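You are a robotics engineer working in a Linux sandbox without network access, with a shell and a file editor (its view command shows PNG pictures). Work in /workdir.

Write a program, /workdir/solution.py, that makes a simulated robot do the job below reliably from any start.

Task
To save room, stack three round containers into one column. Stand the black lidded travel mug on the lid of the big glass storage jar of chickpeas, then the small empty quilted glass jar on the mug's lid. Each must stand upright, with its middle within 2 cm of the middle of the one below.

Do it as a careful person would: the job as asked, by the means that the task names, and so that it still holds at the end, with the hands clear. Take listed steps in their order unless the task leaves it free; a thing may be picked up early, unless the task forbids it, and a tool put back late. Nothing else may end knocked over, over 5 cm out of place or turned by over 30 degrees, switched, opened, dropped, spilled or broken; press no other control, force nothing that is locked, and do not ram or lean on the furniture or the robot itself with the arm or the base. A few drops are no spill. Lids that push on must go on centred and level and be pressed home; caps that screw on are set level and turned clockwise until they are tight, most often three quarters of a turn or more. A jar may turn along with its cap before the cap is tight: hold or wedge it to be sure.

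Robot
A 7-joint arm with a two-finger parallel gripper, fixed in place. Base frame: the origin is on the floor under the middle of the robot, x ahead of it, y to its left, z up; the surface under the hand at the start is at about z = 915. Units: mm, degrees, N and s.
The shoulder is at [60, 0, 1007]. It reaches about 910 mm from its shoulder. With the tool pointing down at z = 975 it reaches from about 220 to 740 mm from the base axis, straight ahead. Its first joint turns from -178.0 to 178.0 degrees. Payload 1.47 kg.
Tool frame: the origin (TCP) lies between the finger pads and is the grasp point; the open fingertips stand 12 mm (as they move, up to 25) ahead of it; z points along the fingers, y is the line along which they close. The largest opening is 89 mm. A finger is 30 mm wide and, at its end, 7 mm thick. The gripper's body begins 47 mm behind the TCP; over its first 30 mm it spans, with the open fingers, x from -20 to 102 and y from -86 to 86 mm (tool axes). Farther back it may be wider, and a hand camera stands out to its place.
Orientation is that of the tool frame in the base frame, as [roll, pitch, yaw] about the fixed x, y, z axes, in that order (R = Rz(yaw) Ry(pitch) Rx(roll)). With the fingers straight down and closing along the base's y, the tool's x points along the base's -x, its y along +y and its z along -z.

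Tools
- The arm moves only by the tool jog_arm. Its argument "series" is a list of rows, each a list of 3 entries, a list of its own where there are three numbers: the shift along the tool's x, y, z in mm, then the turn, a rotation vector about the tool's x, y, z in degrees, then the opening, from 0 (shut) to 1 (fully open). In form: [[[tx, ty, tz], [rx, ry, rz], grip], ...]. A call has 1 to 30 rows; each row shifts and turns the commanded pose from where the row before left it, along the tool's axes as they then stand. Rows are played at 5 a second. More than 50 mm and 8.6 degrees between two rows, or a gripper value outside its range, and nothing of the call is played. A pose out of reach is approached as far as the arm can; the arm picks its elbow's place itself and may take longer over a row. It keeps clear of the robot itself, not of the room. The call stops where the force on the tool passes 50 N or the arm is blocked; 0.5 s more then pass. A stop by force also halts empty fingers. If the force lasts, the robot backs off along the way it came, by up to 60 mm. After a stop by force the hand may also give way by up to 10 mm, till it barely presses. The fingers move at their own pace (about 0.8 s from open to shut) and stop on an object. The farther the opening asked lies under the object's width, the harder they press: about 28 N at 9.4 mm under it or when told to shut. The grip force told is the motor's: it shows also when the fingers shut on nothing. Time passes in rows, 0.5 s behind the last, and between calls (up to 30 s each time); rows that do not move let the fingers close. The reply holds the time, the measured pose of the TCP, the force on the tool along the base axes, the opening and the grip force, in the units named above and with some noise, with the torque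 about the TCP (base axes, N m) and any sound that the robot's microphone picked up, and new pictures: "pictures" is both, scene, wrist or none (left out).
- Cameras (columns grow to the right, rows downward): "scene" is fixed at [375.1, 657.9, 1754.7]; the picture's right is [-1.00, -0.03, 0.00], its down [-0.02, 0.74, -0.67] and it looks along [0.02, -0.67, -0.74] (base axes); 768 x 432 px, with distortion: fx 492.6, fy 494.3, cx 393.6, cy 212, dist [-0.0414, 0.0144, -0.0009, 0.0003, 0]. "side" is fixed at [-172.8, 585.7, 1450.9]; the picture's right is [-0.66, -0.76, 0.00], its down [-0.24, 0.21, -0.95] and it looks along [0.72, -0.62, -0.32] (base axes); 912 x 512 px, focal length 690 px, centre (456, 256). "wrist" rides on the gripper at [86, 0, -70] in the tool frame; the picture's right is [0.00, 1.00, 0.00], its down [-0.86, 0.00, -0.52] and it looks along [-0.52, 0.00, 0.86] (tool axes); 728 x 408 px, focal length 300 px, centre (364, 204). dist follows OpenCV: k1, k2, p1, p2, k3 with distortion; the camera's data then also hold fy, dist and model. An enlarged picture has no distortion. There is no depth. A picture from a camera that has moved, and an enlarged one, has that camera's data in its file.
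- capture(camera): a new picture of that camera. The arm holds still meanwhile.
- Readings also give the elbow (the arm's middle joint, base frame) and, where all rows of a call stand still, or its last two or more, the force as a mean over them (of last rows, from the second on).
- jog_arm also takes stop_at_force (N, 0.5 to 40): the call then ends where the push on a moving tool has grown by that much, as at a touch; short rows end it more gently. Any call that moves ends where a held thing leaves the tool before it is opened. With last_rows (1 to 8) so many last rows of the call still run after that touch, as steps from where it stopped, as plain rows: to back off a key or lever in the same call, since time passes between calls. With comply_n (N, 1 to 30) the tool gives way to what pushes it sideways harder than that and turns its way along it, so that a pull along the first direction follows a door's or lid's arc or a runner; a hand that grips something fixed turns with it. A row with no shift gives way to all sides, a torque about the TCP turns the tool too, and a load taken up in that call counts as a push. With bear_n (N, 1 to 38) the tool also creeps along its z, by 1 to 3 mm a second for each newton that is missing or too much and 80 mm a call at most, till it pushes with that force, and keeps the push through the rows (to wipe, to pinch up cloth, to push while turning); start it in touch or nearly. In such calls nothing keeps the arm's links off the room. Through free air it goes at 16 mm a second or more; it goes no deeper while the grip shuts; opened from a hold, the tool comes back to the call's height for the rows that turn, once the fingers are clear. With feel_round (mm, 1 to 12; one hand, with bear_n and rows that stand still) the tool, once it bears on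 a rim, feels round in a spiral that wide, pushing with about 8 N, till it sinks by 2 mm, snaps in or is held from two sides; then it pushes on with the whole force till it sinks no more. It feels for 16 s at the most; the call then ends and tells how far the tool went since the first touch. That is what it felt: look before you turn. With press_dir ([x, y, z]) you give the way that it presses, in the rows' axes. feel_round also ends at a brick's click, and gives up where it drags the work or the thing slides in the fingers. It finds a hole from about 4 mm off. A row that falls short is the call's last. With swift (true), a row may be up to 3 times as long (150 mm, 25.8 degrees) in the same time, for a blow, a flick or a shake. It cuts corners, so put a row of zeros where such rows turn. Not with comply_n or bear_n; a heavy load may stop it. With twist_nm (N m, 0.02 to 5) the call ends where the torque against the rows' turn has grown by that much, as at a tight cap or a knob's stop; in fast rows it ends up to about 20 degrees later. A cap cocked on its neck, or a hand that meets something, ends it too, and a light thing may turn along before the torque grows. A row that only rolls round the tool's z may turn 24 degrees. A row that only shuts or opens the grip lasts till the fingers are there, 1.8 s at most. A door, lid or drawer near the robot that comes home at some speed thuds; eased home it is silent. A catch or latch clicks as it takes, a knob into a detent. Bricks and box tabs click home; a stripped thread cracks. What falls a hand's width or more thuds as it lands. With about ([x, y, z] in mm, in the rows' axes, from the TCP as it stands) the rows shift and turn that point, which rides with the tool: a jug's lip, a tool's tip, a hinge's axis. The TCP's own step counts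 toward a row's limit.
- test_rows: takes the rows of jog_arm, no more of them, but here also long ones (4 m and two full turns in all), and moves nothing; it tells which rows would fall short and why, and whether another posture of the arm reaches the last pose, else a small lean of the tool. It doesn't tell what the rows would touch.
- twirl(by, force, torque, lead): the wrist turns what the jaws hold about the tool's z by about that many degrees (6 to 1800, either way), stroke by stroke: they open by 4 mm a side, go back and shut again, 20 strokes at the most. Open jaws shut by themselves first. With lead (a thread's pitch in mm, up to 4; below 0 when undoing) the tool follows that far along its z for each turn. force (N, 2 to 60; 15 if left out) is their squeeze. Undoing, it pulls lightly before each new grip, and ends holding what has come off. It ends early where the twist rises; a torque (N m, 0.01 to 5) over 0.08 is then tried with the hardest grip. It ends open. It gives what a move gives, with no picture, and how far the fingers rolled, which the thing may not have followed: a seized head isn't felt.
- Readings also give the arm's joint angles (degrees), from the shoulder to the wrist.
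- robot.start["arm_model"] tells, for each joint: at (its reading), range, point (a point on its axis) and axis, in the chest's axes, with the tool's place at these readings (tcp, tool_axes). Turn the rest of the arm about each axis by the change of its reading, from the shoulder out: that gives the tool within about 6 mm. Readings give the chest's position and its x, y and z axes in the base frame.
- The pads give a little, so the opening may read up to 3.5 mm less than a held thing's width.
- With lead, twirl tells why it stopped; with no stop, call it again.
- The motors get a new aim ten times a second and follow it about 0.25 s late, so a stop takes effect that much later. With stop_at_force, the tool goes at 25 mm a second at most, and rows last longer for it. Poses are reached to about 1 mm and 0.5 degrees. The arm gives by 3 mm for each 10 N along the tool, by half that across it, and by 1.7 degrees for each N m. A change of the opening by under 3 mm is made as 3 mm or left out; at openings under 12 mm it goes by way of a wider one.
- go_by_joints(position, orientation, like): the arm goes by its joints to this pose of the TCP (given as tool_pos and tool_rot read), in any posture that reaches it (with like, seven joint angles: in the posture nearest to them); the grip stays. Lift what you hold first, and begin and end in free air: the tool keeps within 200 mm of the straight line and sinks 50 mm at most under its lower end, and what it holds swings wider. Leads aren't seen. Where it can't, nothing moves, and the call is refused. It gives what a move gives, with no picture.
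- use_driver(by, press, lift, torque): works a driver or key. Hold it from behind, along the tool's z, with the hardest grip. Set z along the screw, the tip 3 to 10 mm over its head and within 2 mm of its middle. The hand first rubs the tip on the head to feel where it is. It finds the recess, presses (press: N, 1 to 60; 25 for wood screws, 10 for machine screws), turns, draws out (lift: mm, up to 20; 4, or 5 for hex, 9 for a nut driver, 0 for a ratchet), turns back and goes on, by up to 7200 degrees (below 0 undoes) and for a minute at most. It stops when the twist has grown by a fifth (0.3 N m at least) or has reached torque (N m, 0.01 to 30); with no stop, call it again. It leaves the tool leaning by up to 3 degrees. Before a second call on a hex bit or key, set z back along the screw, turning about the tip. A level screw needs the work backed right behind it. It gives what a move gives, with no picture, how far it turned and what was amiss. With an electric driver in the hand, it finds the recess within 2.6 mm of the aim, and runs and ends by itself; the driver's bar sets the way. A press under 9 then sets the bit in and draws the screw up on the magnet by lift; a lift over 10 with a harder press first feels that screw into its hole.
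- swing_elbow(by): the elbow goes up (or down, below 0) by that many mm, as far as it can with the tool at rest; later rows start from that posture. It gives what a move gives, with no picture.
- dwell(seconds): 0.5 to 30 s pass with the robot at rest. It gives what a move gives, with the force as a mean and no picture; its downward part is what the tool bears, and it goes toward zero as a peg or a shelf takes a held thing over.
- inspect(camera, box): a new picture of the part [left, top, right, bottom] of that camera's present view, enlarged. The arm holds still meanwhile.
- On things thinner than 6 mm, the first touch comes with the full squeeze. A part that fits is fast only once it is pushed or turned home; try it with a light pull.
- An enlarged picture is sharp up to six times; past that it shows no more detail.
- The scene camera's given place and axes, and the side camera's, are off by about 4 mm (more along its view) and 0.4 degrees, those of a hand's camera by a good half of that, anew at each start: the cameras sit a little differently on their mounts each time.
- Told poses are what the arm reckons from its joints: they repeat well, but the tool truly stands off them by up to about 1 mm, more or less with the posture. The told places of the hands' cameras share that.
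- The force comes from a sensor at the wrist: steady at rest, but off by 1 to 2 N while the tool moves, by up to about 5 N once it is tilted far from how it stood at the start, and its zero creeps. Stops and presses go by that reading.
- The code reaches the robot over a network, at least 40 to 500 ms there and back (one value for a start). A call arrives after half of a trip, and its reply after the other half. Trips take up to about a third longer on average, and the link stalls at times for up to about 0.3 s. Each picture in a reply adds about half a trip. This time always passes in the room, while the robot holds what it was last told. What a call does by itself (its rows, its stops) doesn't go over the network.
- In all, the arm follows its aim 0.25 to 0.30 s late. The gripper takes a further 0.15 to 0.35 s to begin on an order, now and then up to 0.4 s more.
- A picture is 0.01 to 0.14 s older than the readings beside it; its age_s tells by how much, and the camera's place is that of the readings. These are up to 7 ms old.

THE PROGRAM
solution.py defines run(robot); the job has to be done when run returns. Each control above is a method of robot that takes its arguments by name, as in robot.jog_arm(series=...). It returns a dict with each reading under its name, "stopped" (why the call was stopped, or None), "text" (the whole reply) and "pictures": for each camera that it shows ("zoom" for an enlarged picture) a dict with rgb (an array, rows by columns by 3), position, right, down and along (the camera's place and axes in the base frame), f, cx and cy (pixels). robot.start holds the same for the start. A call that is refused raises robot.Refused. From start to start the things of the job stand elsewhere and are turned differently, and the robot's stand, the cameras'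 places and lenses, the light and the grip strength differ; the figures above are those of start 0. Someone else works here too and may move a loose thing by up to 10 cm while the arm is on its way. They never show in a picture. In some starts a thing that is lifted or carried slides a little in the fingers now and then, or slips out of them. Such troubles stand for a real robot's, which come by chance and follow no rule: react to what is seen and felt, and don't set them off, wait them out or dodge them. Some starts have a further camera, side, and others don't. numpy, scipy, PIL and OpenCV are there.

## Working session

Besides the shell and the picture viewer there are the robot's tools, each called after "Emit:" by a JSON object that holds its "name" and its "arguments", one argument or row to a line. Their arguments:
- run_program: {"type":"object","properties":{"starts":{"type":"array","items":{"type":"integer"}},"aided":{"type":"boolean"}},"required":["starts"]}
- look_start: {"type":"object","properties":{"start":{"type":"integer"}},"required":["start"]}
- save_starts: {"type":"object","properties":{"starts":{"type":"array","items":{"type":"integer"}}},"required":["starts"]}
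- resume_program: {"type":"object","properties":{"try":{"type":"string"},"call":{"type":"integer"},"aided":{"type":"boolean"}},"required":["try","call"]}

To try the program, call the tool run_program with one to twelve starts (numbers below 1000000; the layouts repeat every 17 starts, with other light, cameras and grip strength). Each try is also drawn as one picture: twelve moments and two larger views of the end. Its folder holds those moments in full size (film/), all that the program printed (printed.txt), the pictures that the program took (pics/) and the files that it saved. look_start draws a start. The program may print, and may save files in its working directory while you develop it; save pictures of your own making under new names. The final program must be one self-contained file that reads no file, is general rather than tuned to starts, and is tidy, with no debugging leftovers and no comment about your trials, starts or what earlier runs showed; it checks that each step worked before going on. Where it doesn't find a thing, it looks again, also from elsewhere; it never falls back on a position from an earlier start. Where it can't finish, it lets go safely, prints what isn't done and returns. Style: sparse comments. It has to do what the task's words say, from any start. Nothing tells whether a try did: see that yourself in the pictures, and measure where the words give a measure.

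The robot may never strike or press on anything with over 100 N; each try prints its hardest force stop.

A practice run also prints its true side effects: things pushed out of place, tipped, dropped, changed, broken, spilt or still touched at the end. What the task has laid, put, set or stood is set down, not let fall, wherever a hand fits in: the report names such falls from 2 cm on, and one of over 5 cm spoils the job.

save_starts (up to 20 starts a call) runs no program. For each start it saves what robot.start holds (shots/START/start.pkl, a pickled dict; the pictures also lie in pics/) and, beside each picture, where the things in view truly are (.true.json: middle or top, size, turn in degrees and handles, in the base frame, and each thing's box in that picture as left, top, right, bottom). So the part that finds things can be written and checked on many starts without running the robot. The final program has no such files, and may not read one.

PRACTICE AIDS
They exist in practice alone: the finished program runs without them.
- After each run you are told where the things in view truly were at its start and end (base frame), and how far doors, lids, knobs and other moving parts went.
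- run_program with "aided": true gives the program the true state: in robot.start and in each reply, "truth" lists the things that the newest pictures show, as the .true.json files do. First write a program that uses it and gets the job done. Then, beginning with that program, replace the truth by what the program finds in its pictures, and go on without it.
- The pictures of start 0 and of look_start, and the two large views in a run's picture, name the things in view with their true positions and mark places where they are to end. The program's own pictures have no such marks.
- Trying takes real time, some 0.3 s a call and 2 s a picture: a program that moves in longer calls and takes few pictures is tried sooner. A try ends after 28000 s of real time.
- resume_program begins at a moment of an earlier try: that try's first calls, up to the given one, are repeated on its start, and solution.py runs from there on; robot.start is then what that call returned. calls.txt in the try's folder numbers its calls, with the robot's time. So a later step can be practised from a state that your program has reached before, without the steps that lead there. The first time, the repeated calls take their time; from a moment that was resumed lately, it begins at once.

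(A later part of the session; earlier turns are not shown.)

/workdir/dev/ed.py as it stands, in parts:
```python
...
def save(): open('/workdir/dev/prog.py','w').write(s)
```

View /workdir/runs/052_start401/film.png

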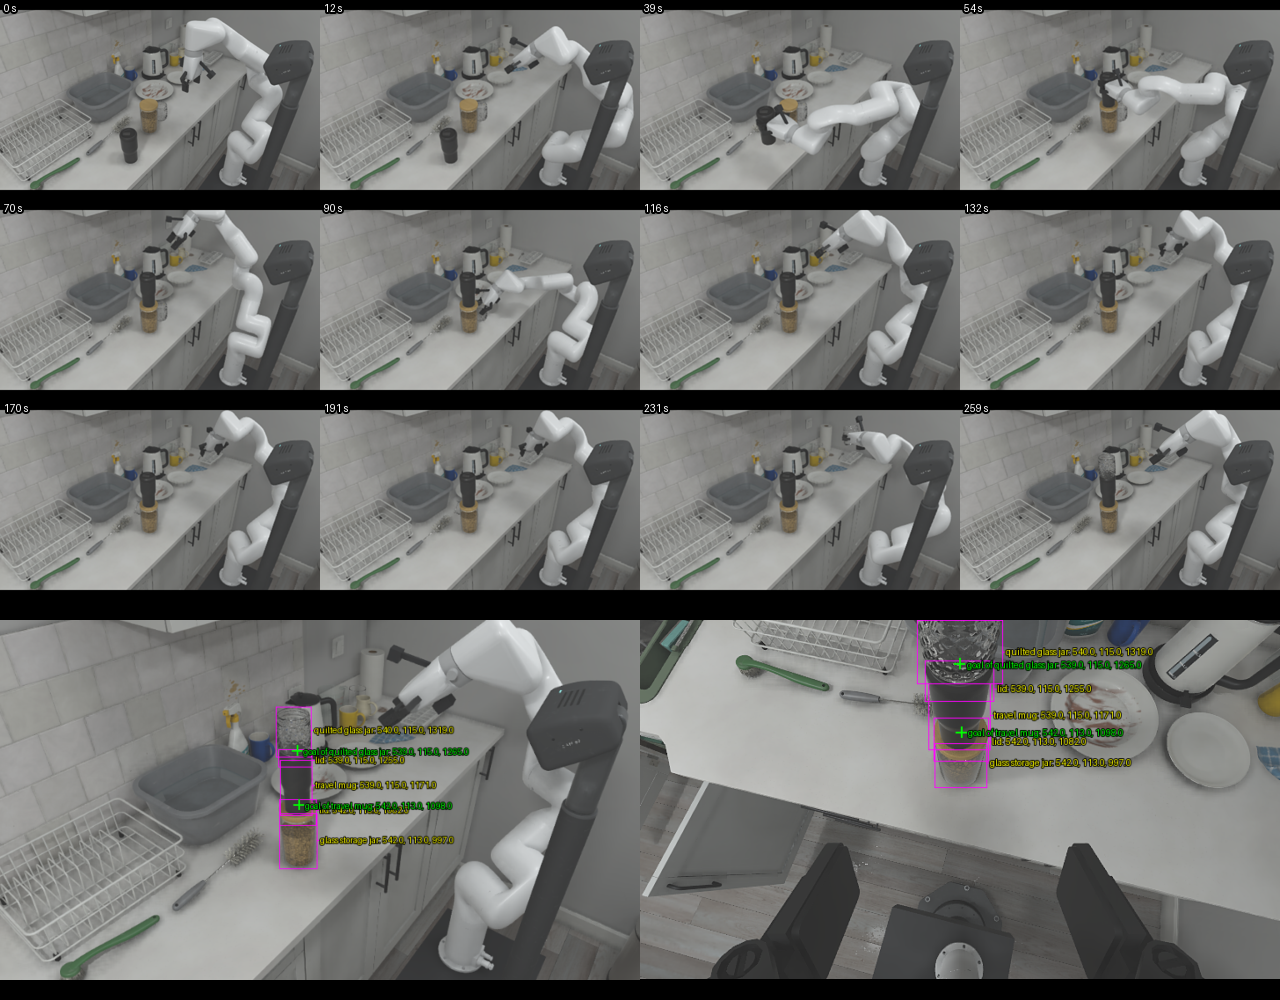

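View /workdir/runs/052_start407/film.png

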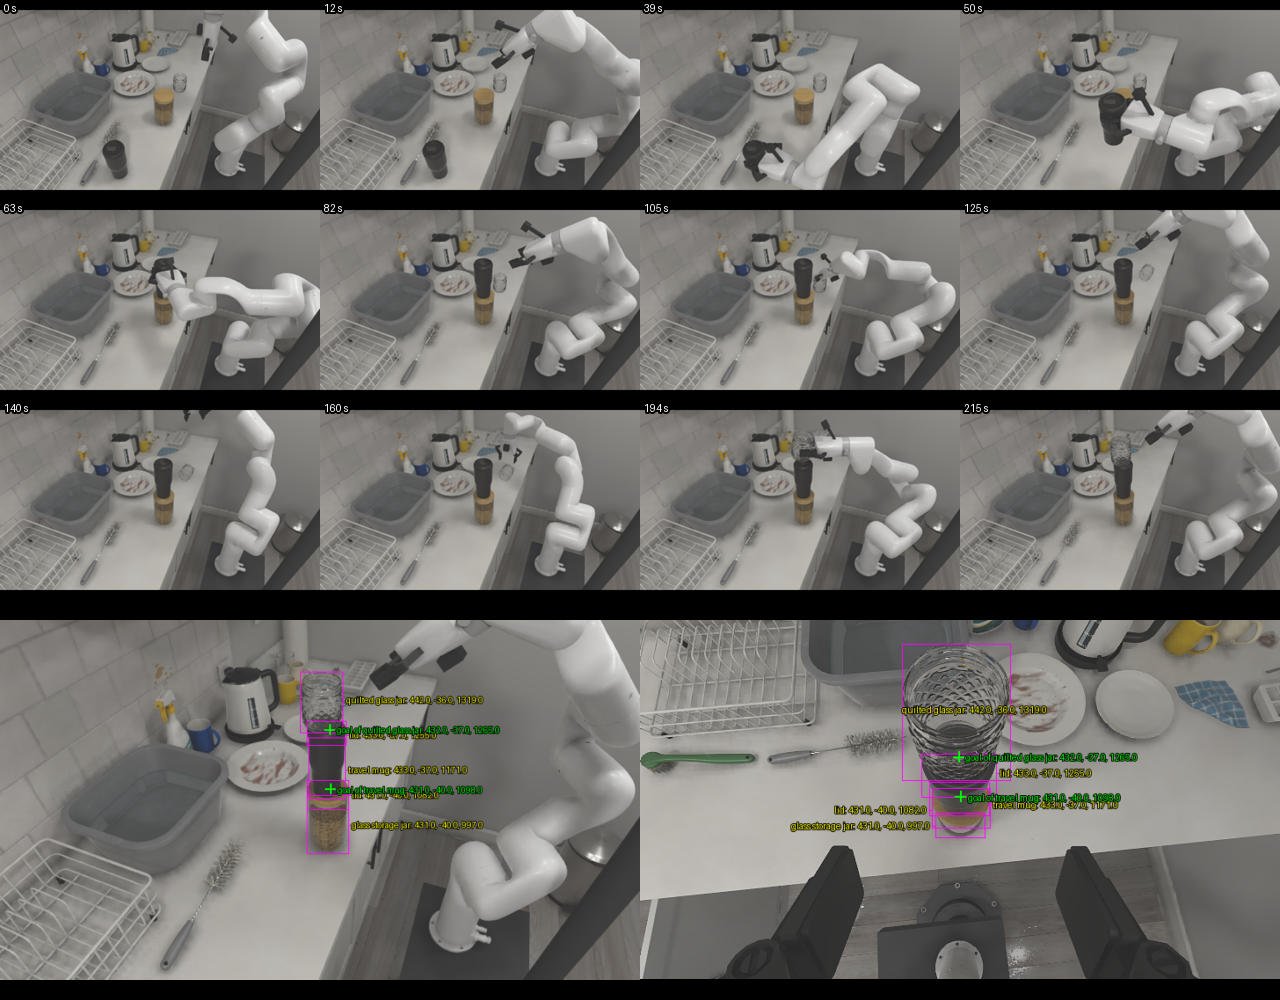

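```bash
cd /workdir/runs; ls 052_start401; sed -n 40,119p 052_start401/calls.txt | cut -c1-200
```

```text
calls.txt
film
film.png
pics
printed.txt
solution.py
40 86.8 s capture
41 89.9 s jog_arm
42 91.7 s jog_arm
43 94.6 s jog_arm
44 96.8 s jog_arm
45 100.6 s jog_arm
46 100.7 s capture
47 101.1 s capture
48 107.1 s jog_arm
49 107.2 s capture
50 112.2 s jog_arm
51 112.3 s capture
52 112.5 s inspect
53 115.5 s jog_arm
54 115.6 s capture
55 120.5 s jog_arm
56 120.5 s capture
57 124.6 s jog_arm
58 124.7 s capture
59 124.8 s inspect
60 125.6 s test_rows
61 125.7 s test_rows
62 126.5 s jog_arm
63 129.9 s jog_arm
64 132.2 s jog_arm
65 133.9 s jog_arm
66 136.3 s jog_arm
67 148.7 s jog_arm
68 153.6 s jog_arm
69 153.7 s capture
70 156.1 s jog_arm
71 156.2 s capture
72 158.2 s jog_arm
73 159.4 s jog_arm
74 164.0 s jog_arm
75 166.4 s jog_arm
76 169.6 s jog_arm
77 171.8 s jog_arm
78 171.8 s capture
79 175.1 s jog_arm
80 175.2 s capture
81 175.6 s capture
82 179.4 s jog_arm
83 179.4 s capture
84 183.4 s jog_arm
85 183.5 s capture
86 183.6 s inspect
87 184.4 s test_rows
88 184.5 s test_rows
89 185.3 s jog_arm
90 188.8 s jog_arm
91 191.0 s jog_arm
92 192.8 s jog_arm
93 195.2 s jog_arm
94 207.7 s jog_arm
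95 211.2 s jog_arm
96 211.3 s capture
97 213.8 s jog_arm
98 213.8 s capture
99 217.1 s jog_arm
100 218.8 s jog_arm
101 221.6 s jog_arm
102 221.6 s capture
103 224.9 s jog_arm
104 227.3 s jog_arm
105 229.2 s jog_arm
106 231.4 s jog_arm
107 234.6 s jog_arm
108 234.6 s capture
109 234.7 s capture
110 237.2 s jog_arm
111 240.6 s jog_arm
112 247.6 s jog_arm
113 249.2 s jog_arm
114 250.2 s jog_arm
115 251.8 s jog_arm
116 254.8 s jog_arm
117 254.8 s capture
118 257.3 s jog_arm
119 258.9 s jog_arm
```

```bash
cd /workdir/runs/052_start401; ls pics | grep png | tr '\n' ' '; python - <<'EOF'
import glob
from PIL import Image, ImageDraw
fs=sorted(glob.glob('pics/*.png'))
fs=[f for f in fs if 'wrist' in f or 'zoom' in f][-20:]
W,H=364,204
im=Image.new('RGB',(W*4,H*5))
for i,f in enumerate(fs):
    t=Image.open(f).convert('RGB').resize((W,H)); ImageDraw.Draw(t).text((4,4),f[5:],fill=(255,255,0)); im.paste(t,((i%4)*W,(i//4)*H))
im.save('/tmp/m401.png')
EOF
```

```text
000_scene.png 000_side.png 000_wrist.png 005_wrist.png 006_wrist.png 014_wrist.png 016_wrist.png 024_wrist.png 036_wrist.png 038_wrist.png 039_wrist.png 049_wrist.png 051_wrist.png 059_wrist.png 060_wrist.png 063_wrist.png 065_wrist.png 066_zoom.png 069_wrist.png 071_wrist.png 074_wrist.png 075_zoom.png 087_wrist.png 089_wrist.png 098_wrist.png 100_wrist.png 101_wrist.png 104_wrist.png 106_wrist.png 107_zoom.png 119_wrist.png 121_wrist.png 126_wrist.png 133_wrist.png 134_wrist.png 143_wrist.png 
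```

View /tmp/m401.png

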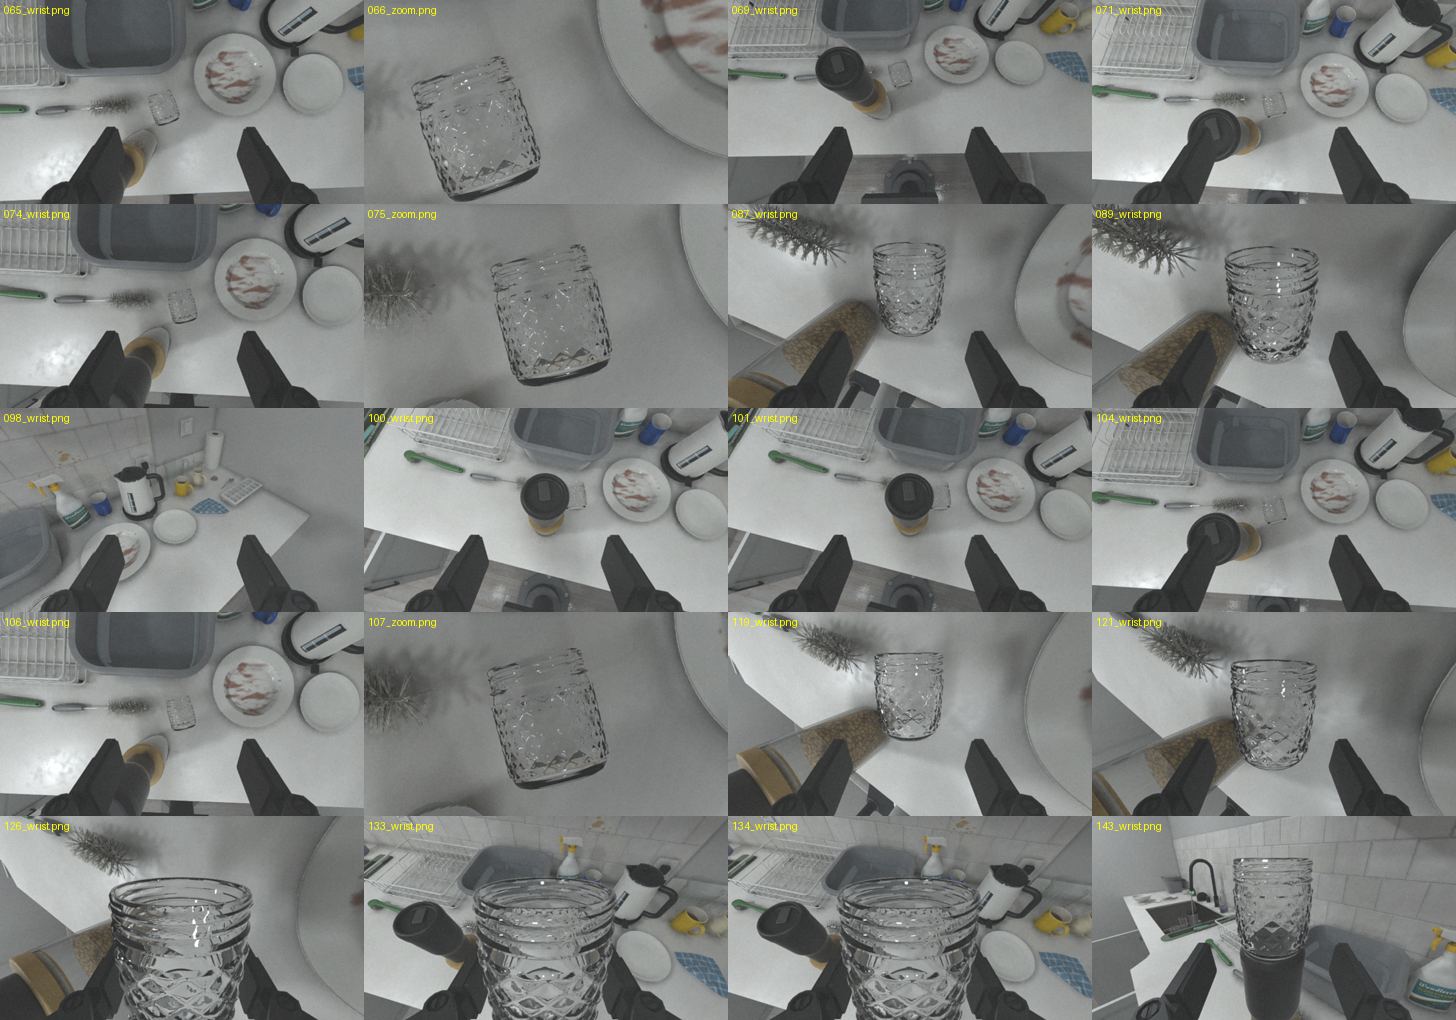

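Emit:
{"name": "run_program", "arguments": {
  "starts": [412,413,414,415,416,417,418,419,420,421,422,423]
}}

```text
start 412: the program ran to its end; ended at 154 s after 73 calls; force stops 0; side effects: none; picture: runs/053_start412/film.png
truly, at the start (base frame, mm): travel mug middle [429.0, 263.0, 991.0], turned -79.0 degrees; glass storage jar middle [583.0, 47.0, 997.0], turned 124.0 degrees; quilted glass jar middle [498.0, -154.0, 964.0], turned 127.0 degrees; lid middle [429.0, 263.0, 1075.0], turned -79.0 degrees; lid middle [583.0, 47.0, 1082.0], turned 124.0 degrees
truly, at the end (base frame, mm): travel mug middle [583.0, 49.0, 1171.0], turned -87.0 degrees; glass storage jar middle [583.0, 47.0, 997.0], turned 124.0 degrees; quilted glass jar middle [585.0, 48.0, 1319.0], turned 135.0 degrees; lid middle [583.0, 49.0, 1255.0], turned -87.0 degrees; lid middle [583.0, 47.0, 1082.0], turned 124.0 degrees
truly, parts that move: spray bottle trigger turns from 0 (shut) to 20 (open) degrees: -0 at the start, -0 to -0 on the way, -0 at the end; kettle switch turns from 0 (shut) to 14 (open) degrees: 0 at the start, 0 to 0 on the way, 0 at the end
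The quilted jar: it is no longer where it was seen.
Done: the travel mug stands on the storage jar, 2 mm off its middle.
Done: the quilted jar stands on the travel mug, 0 mm off its middle.

start 413: the program ran to its end; ended at 211 s after 98 calls; force stops 0; side effects: none; picture: runs/053_start413/film.png
truly, at the start (base frame, mm): travel mug middle [365.0, 62.0, 991.0], turned 145.0 degrees; glass storage jar middle [514.0, -97.0, 997.0], turned 84.0 degrees; quilted glass jar middle [390.0, -331.0, 964.0], turned 50.0 degrees; lid middle [514.0, -97.0, 1082.0], turned 84.0 degrees; lid middle [365.0, 62.0, 1075.0], turned 145.0 degrees
truly, at the end (base frame, mm): travel mug middle [516.0, -97.0, 1171.0], turned 148.0 degrees; glass storage jar middle [514.0, -97.0, 997.0], turned 84.0 degrees; quilted glass jar middle [515.0, -99.0, 1319.0], turned 173.0 degrees; lid middle [516.0, -97.0, 1255.0], turned 148.0 degrees; lid middle [514.0, -97.0, 1082.0], turned 84.0 degrees
truly, parts that move: kettle switch turns from 0 (shut) to 14 (open) degrees: 0 at the start, 0 to 0 on the way, 0 at the end
The quilted jar: it is no longer where it was seen.
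The quilted jar: it slipped out of the fingers.
Done: the travel mug stands on the storage jar, 2 mm off its middle.
Done: the quilted jar stands on the travel mug, 1 mm off its middle.

start 414: the program ran to its end; ended at 122 s after 58 calls; force stops 0; side effects: none; picture: runs/053_start414/film.png
truly, at the start (base frame, mm): travel mug middle [399.0, 237.0, 991.0], turned 5.0 degrees; glass storage jar middle [462.0, 13.0, 997.0], turned -161.0 degrees; quilted glass jar middle [415.0, -412.0, 964.0], turned -103.0 degrees; lid middle [462.0, 13.0, 1082.0], turned -161.0 degrees; lid middle [399.0, 237.0, 1075.0], turned 5.0 degrees
truly, at the end (base frame, mm): travel mug middle [463.0, 17.0, 1171.0], turned -18.0 degrees; glass storage jar middle [462.0, 13.0, 997.0], turned -161.0 degrees; quilted glass jar middle [462.0, 18.0, 1319.0], turned -52.0 degrees; lid middle [463.0, 17.0, 1255.0], turned -18.0 degrees; lid middle [462.0, 13.0, 1082.0], turned -161.0 degrees
truly, parts that move: top drawer slides from 0 (shut) to 575 (open) mm: 0 at the start, 0 to 0 on the way, 0 at the end; kettle switch turns from 0 (shut) to 14 (open) degrees: 0 at the start, 0 to 0 on the way, 0 at the end
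Done: the travel mug stands on the storage jar, 3 mm off its middle.
Done: the quilted jar stands on the travel mug, 1 mm off its middle.

start 415: the program ran to its end; ended at 123 s after 60 calls; force stops 0; side effects: none; picture: runs/053_start415/film.png
truly, at the start (base frame, mm): travel mug middle [502.0, 175.0, 991.0], turned -6.0 degrees; glass storage jar middle [528.0, -10.0, 997.0], turned -3.0 degrees; quilted glass jar middle [546.0, -212.0, 964.0], turned 140.0 degrees; lid middle [502.0, 175.0, 1075.0], turned -6.0 degrees; lid middle [528.0, -10.0, 1082.0], turned -3.0 degrees
truly, at the end (base frame, mm): travel mug middle [526.0, -6.0, 1171.0], turned -6.0 degrees; glass storage jar middle [528.0, -10.0, 997.0], turned -3.0 degrees; quilted glass jar middle [527.0, -7.0, 1319.0], turned 162.0 degrees; lid middle [526.0, -6.0, 1255.0], turned -6.0 degrees; lid middle [528.0, -10.0, 1082.0], turned -3.0 degrees
truly, parts that move: kettle switch turns from 0 (shut) to 14 (open) degrees: 0 at the start, 0 to 0 on the way, 0 at the end; kettle lid turns from 0 (shut) to 82 (open) degrees: -0 at the start, -0 to -0 on the way, -0 at the end
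Done: the travel mug stands on the storage jar, 4 mm off its middle.
Done: the quilted jar stands on the travel mug, 1 mm off its middle.

start 416: the program ran to its end; ended at 160 s after 74 calls; force stops 0; side effects: none; picture: runs/053_start416/film.png
truly, at the start (base frame, mm): travel mug middle [474.0, 105.0, 991.0], turned 2.0 degrees; glass storage jar middle [481.0, -10.0, 997.0], turned -6.0 degrees; quilted glass jar middle [590.0, -217.0, 964.0], turned 167.0 degrees; lid middle [474.0, 105.0, 1075.0], turned 2.0 degrees; lid middle [481.0, -10.0, 1082.0], turned -6.0 degrees
truly, at the end (base frame, mm): travel mug middle [478.0, -6.0, 1171.0], turned -17.0 degrees; glass storage jar middle [481.0, -10.0, 997.0], turned -6.0 degrees; quilted glass jar middle [479.0, -6.0, 1319.0], turned 179.0 degrees; lid middle [478.0, -6.0, 1255.0], turned -17.0 degrees; lid middle [481.0, -10.0, 1082.0], turned -6.0 degrees
truly, parts that move: kettle switch turns from 0 (shut) to 14 (open) degrees: 0 at the start, 0 to 0 on the way, 0 at the end; kettle lid turns from 0 (shut) to 82 (open) degrees: -0 at the start, -0 to -0 on the way, -0 at the end
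The quilted jar: it is no longer where it was seen.
Done: the travel mug stands on the storage jar, 3 mm off its middle.
Done: the quilted jar stands on the travel mug, 1 mm off its middle.

start 417: the program ran to its end; ended at 126 s after 61 calls; force stops 0; side effects: none; picture: runs/053_start417/film.png
truly, at the start (base frame, mm): travel mug middle [469.0, 242.0, 991.0], turned 126.0 degrees; glass storage jar middle [509.0, 73.0, 997.0], turned -155.0 degrees; quilted glass jar middle [451.0, -171.0, 964.0], turned -76.0 degrees; lid middle [469.0, 242.0, 1075.0], turned 126.0 degrees; lid middle [509.0, 73.0, 1082.0], turned -155.0 degrees
truly, at the end (base frame, mm): travel mug middle [507.0, 77.0, 1171.0], turned 105.0 degrees; glass storage jar middle [509.0, 73.0, 997.0], turned -155.0 degrees; quilted glass jar middle [506.0, 75.0, 1319.0], turned -43.0 degrees; lid middle [507.0, 77.0, 1255.0], turned 105.0 degrees; lid middle [509.0, 73.0, 1082.0], turned -155.0 degrees
Done: the travel mug stands on the storage jar, 2 mm off its middle.
Done: the quilted jar stands on the travel mug, 2 mm off its middle.

start 418: the program ran to its end; ended at 159 s after 70 calls; force stops 0; side effects: none; picture: runs/053_start418/film.png
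truly, at the start (base frame, mm): travel mug middle [472.0, 342.0, 991.0], turned 127.0 degrees; glass storage jar middle [542.0, 113.0, 997.0], turned 179.0 degrees; quilted glass jar middle [554.0, -4.0, 964.0], turned -80.0 degrees; lid middle [472.0, 342.0, 1075.0], turned 127.0 degrees
truly, at the end (base frame, mm): travel mug middle [541.0, 112.0, 1171.0], turned 111.0 degrees; glass storage jar middle [542.0, 113.0, 997.0], turned 179.0 degrees; quilted glass jar middle [543.0, 110.0, 1319.0], turned -52.0 degrees; lid middle [541.0, 112.0, 1255.0], turned 111.0 degrees; lid middle [542.0, 113.0, 1082.0], turned 179.0 degrees
The quilted jar: it is no longer where it was seen.
Done: the travel mug stands on the storage jar, 4 mm off its middle.
Done: the quilted jar stands on the travel mug, 2 mm off its middle.

start 419: the program ran to its end; ended at 164 s after 73 calls; force stops 0; side effects: none; picture: runs/053_start419/film.png
truly, at the start (base frame, mm): travel mug middle [378.0, 351.0, 991.0], turned -128.0 degrees; glass storage jar middle [474.0, 53.0, 997.0], turned 100.0 degrees; quilted glass jar middle [499.0, -293.0, 964.0], turned 14.0 degrees; lid middle [474.0, 53.0, 1082.0], turned 100.0 degrees
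truly, at the end (base frame, mm): travel mug middle [475.0, 53.0, 1171.0], turned -169.0 degrees; glass storage jar middle [474.0, 53.0, 997.0], turned 100.0 degrees; quilted glass jar middle [475.0, 49.0, 1319.0], turned 60.0 degrees; lid middle [475.0, 53.0, 1255.0], turned -169.0 degrees; lid middle [474.0, 53.0, 1082.0], turned 100.0 degrees
truly, parts that move: top drawer slides from 0 (shut) to 575 (open) mm: 0 at the start, 0 to 0 on the way, 0 at the end; kettle switch turns from 0 (shut) to 14 (open) degrees: 0 at the start, 0 to 0 on the way, 0 at the end; kettle lid turns from 0 (shut) to 82 (open) degrees: -0 at the start, -0 to -0 on the way, -0 at the end
The quilted jar: it is no longer where it was seen.
Done: the travel mug stands on the storage jar, 2 mm off its middle.
Done: the quilted jar stands on the travel mug, 1 mm off its middle.

start 420: the program ran to its end; ended at 280 s after 131 calls; force stops 0; side effects: none; picture: runs/053_start420/film.png
truly, at the start (base frame, mm): travel mug middle [408.0, 273.0, 991.0], turned -103.0 degrees; glass storage jar middle [430.0, 129.0, 997.0], turned -65.0 degrees; quilted glass jar middle [443.0, -132.0, 964.0], turned 151.0 degrees; lid middle [430.0, 129.0, 1082.0], turned -65.0 degrees; lid middle [408.0, 273.0, 1075.0], turned -103.0 degrees
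truly, at the end (base frame, mm): travel mug middle [428.0, 132.0, 1171.0], turned -117.0 degrees; glass storage jar middle [430.0, 129.0, 997.0], turned -65.0 degrees; quilted glass jar middle [432.0, 135.0, 1319.0], turned -105.0 degrees; lid middle [428.0, 132.0, 1255.0], turned -117.0 degrees; lid middle [430.0, 129.0, 1082.0], turned -65.0 degrees
truly, parts that move: top drawer slides from 0 (shut) to 575 (open) mm: 0 at the start, 0 to 0 on the way, 0 at the end; kettle switch turns from 0 (shut) to 14 (open) degrees: 0 at the start, 0 to 0 on the way, 0 at the end
The quilted jar: it slipped out of the fingers.
The quilted jar: it slipped out of the fingers.
The quilted jar: it slipped out of the fingers.
Done: the travel mug stands on the storage jar, 2 mm off its middle.
Done: the quilted jar stands on the travel mug, 2 mm off its middle.

start 421: the program ran to its end; ended at 120 s after 65 calls; force stops 0; side effects: none; picture: runs/053_start421/film.png
truly, at the start (base frame, mm): travel mug middle [424.0, 248.0, 991.0], turned 24.0 degrees; glass storage jar middle [651.0, -41.0, 997.0], turned 12.0 degrees; quilted glass jar middle [413.0, -51.0, 964.0], turned 151.0 degrees; lid middle [424.0, 248.0, 1075.0], turned 24.0 degrees; lid middle [651.0, -41.0, 1082.0], turned 12.0 degrees
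truly, at the end (base frame, mm): travel mug middle [648.0, -32.0, 1171.0], turned 14.0 degrees; glass storage jar middle [651.0, -41.0, 997.0], turned 12.0 degrees; quilted glass jar middle [650.0, -32.0, 1319.0], turned 101.0 degrees; lid middle [648.0, -32.0, 1255.0], turned 14.0 degrees
truly, parts that move: spray bottle trigger turns from 0 (shut) to 20 (open) degrees: -0 at the start, -0 to -0 on the way, -0 at the end
Done: the travel mug stands on the storage jar, 5 mm off its middle.
Done: the quilted jar stands on the travel mug, 1 mm off its middle.

start 422: the program ran to its end; ended at 125 s after 62 calls; force stops 0; side effects: none; picture: runs/053_start422/film.png
truly, at the start (base frame, mm): travel mug middle [517.0, 187.0, 991.0], turned 44.0 degrees; glass storage jar middle [669.0, 2.0, 997.0], turned 152.0 degrees; quilted glass jar middle [548.0, -189.0, 964.0], turned 132.0 degrees; lid middle [517.0, 187.0, 1075.0], turned 44.0 degrees
truly, at the end (base frame, mm): travel mug middle [670.0, 6.0, 1171.0], turned 40.0 degrees; glass storage jar middle [669.0, 2.0, 997.0], turned 152.0 degrees; quilted glass jar middle [672.0, 5.0, 1319.0], turned 155.0 degrees; lid middle [670.0, 6.0, 1255.0], turned 40.0 degrees
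truly, parts that move: top drawer slides from 0 (shut) to 575 (open) mm: 0 at the start, 0 to 0 on the way, 0 at the end; spray bottle trigger turns from 0 (shut) to 20 (open) degrees: -0 at the start, -0 to -0 on the way, -0 at the end; kettle switch turns from 0 (shut) to 14 (open) degrees: 0 at the start, 0 to 0 on the way, 0 at the end
Done: the travel mug stands on the storage jar, 2 mm off its middle.
Done: the quilted jar stands on the travel mug, 1 mm off its middle.

start 423: the program ran to its end; ended at 155 s after 76 calls; force stops 0; side effects: none; picture: runs/053_start423/film.png
truly, at the start (base frame, mm): travel mug middle [499.0, 372.0, 991.0], turned -7.0 degrees; glass storage jar middle [435.0, 37.0, 997.0], turned -160.0 degrees; quilted glass jar middle [413.0, -117.0, 964.0], turned -26.0 degrees; lid middle [435.0, 37.0, 1082.0], turned -160.0 degrees
truly, at the end (base frame, mm): travel mug middle [437.0, 39.0, 1171.0], turned -51.0 degrees; glass storage jar middle [435.0, 37.0, 997.0], turned -160.0 degrees; quilted glass jar middle [436.0, 37.0, 1319.0], turned -46.0 degrees; lid middle [437.0, 39.0, 1255.0], turned -51.0 degrees; lid middle [435.0, 37.0, 1082.0], turned -160.0 degrees
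truly, parts that move: top drawer slides from 0 (shut) to 575 (open) mm: 0 at the start, 0 to 0 on the way, 0 at the end
The quilted jar: it slipped out of the fingers.
Done: the travel mug stands on the storage jar, 1 mm off its middle.
Done: the quilted jar stands on the travel mug, 0 mm off its middle.
```

View /workdir/runs/053_start420/film.png

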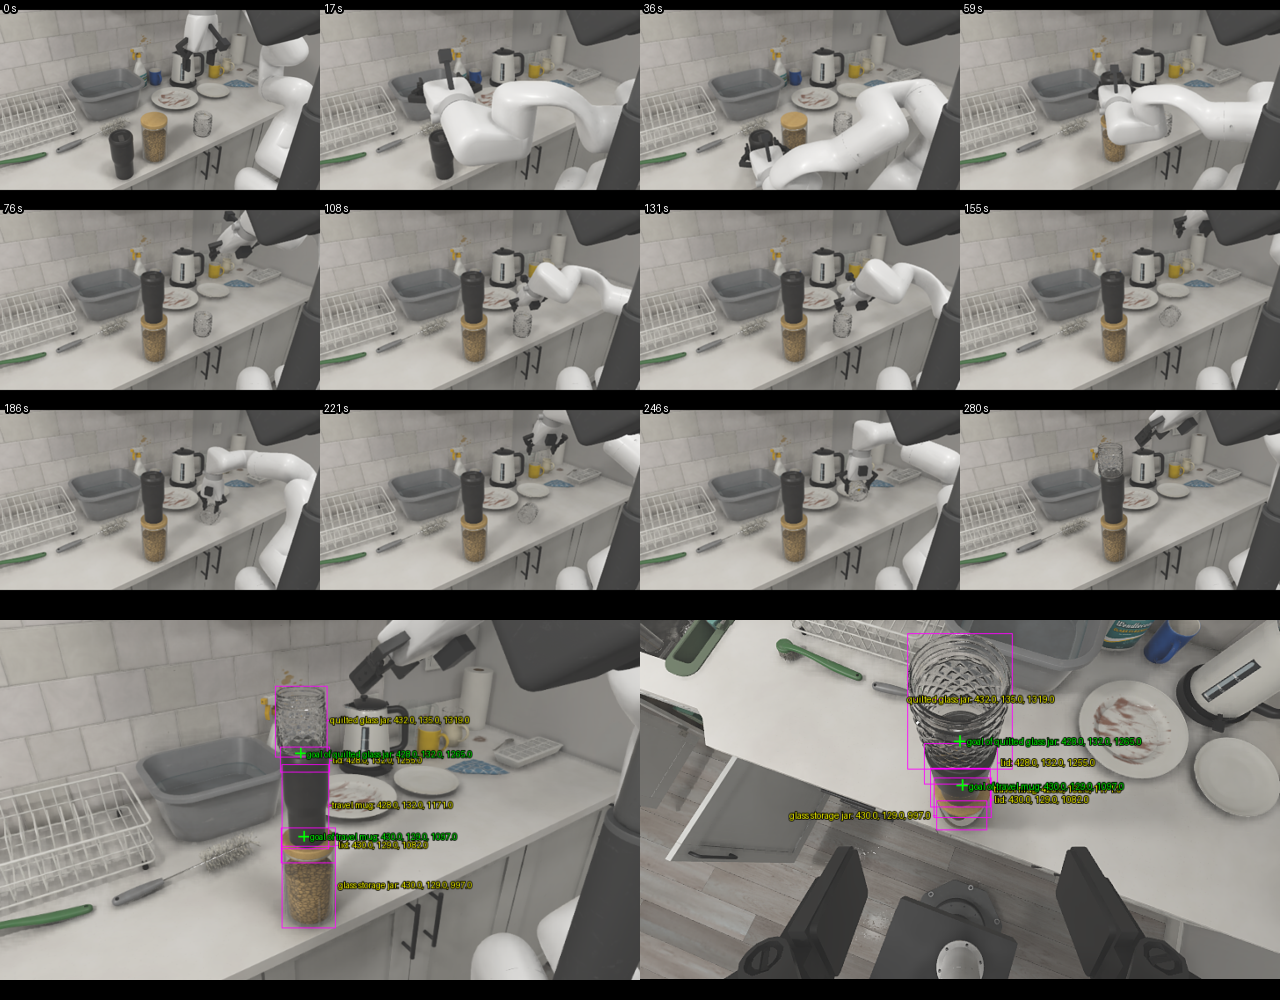

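```bash
cd /workdir/runs/053_start420; python - <<'EOF'
import glob
from PIL import Image, ImageDraw
fs=sorted(glob.glob('pics/*.png'))
fs=[f for f in fs if 'wrist' in f or 'zoom' in f][7:]
print(len(fs))
W,H=291,163
im=Image.new('RGB',(W*5,H*((len(fs)+4)//5)))
for i,f in enumerate(fs):
    t=Image.open(f).convert('RGB').resize((W,H)); ImageDraw.Draw(t).text((4,4),f[5:],fill=(255,255,0)); im.paste(t,((i%5)*W,(i//5)*H))
im.save('/tmp/m420.png')
EOF
```

```text
28
```

View /tmp/m420.png

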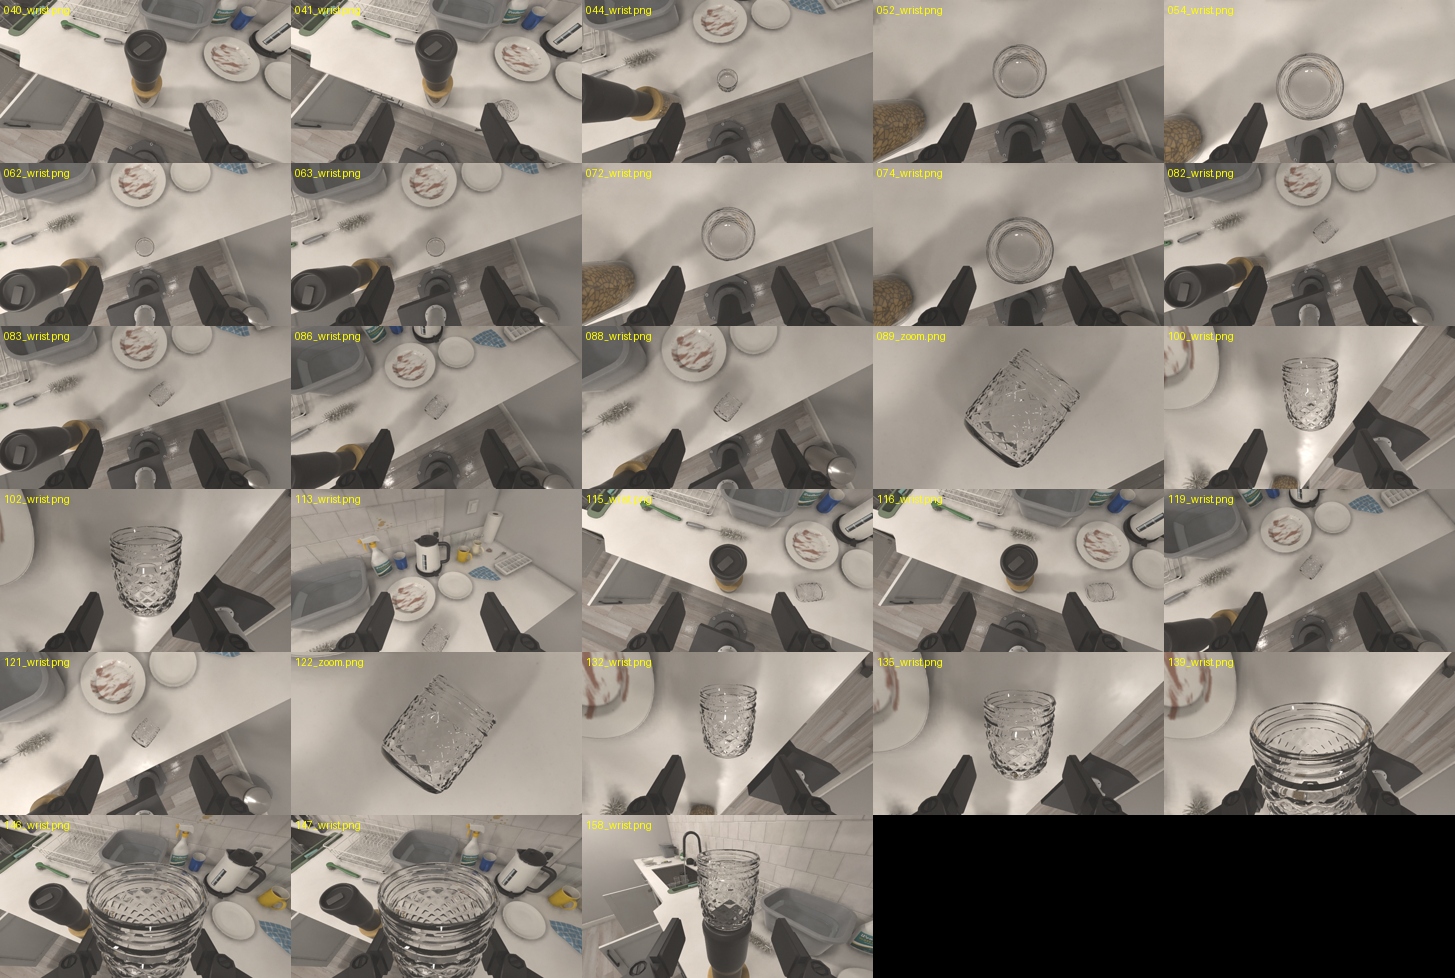

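```bash
cd /workdir; cmp solution.py dev/prog.py && cmp solution.py runs/053_start423/solution.py && cmp solution.py runs/052_start400/solution.py && echo same; grep -nE "open\(|pickle|truth|sys\.|imwrite|\.save\(" solution.py; grep -n "^import\|^from" solution.py; for d in runs/052_* runs/053_*; do echo "$d slipped=$(grep -c slipped $d/printed.txt) slid=$(grep -c 'slid in' $d/printed.txt) moved=$(grep -c 'no longer' $d/printed.txt) met=$(grep -c 'met some' $d/printed.txt) lying_looks=$(grep -c inspect $d/calls.txt)"; done | grep -v "slipped=0 slid=0 moved=0 met=0 lying_looks=0"
```

```text
same
6:import copy
7:import itertools
8:from contextlib import suppress
9:from dataclasses import dataclass, replace
10:from functools import cached_property
12:import cv2
13:import numpy as np
14:from scipy.ndimage import maximum_filter
15:from scipy.spatial.transform import Rotation
runs/052_start401 slipped=1 slid=0 moved=0 met=1 lying_looks=3
runs/052_start405 slipped=0 slid=0 moved=1 met=0 lying_looks=0
runs/052_start406 slipped=0 slid=2 moved=0 met=0 lying_looks=0
runs/052_start407 slipped=1 slid=0 moved=0 met=0 lying_looks=1
runs/052_start410 slipped=0 slid=0 moved=0 met=0 lying_looks=1
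runs/052_start411 slipped=0 slid=0 moved=1 met=0 lying_looks=0
runs/053_start412 slipped=0 slid=0 moved=1 met=0 lying_looks=0
runs/053_start413 slipped=1 slid=0 moved=1 met=0 lying_looks=1
runs/053_start416 slipped=0 slid=0 moved=1 met=0 lying_looks=0
runs/053_start418 slipped=0 slid=0 moved=1 met=0 lying_looks=0
runs/053_start419 slipped=0 slid=0 moved=1 met=0 lying_looks=0
runs/053_start420 slipped=3 slid=0 moved=0 met=0 lying_looks=2
runs/053_start423 slipped=1 slid=0 moved=0 met=0 lying_looks=0
```

```bash
cd /workdir/runs; python - <<'EOF'
import glob
from PIL import Image, ImageDraw
fs=[]
for d in ('053_start413','052_start410'):
    al=sorted(f for f in glob.glob(d+'/pics/*.png') if 'wrist' in f or 'zoom' in f)
    k=[i for i,f in enumerate(al) if 'zoom' in f][0]
    fs+=al[k-1:k+3]
W,H=364,204
im=Image.new('RGB',(W*4,H*2))
for i,f in enumerate(fs):
    t=Image.open(f).convert('RGB').resize((W,H)); ImageDraw.Draw(t).text((4,4),f,fill=(255,255,0)); im.paste(t,((i%4)*W,(i//4)*H))
im.save('/tmp/m.png')
EOF
```

```text
(no output)
```

View /tmp/m.png

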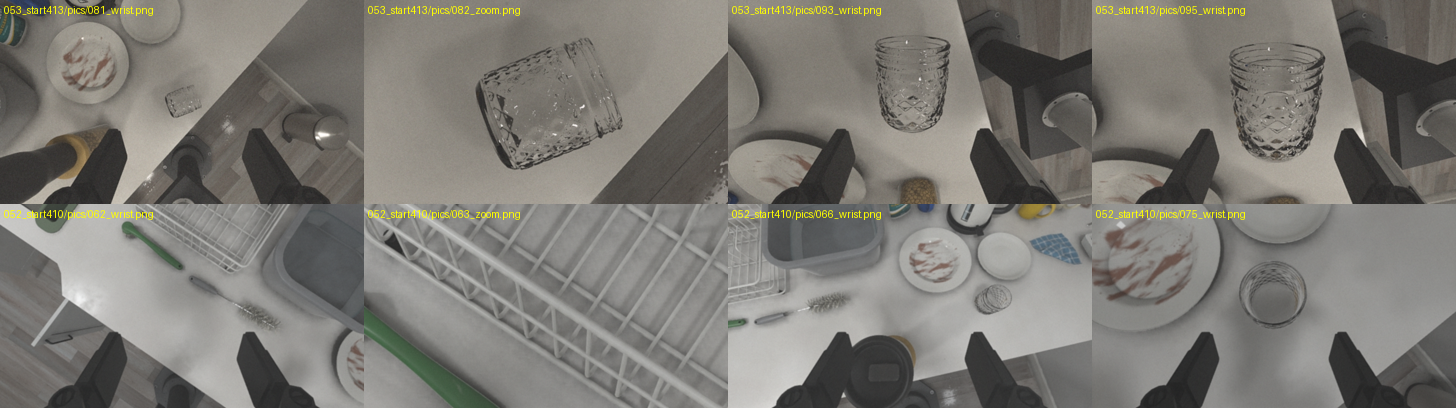

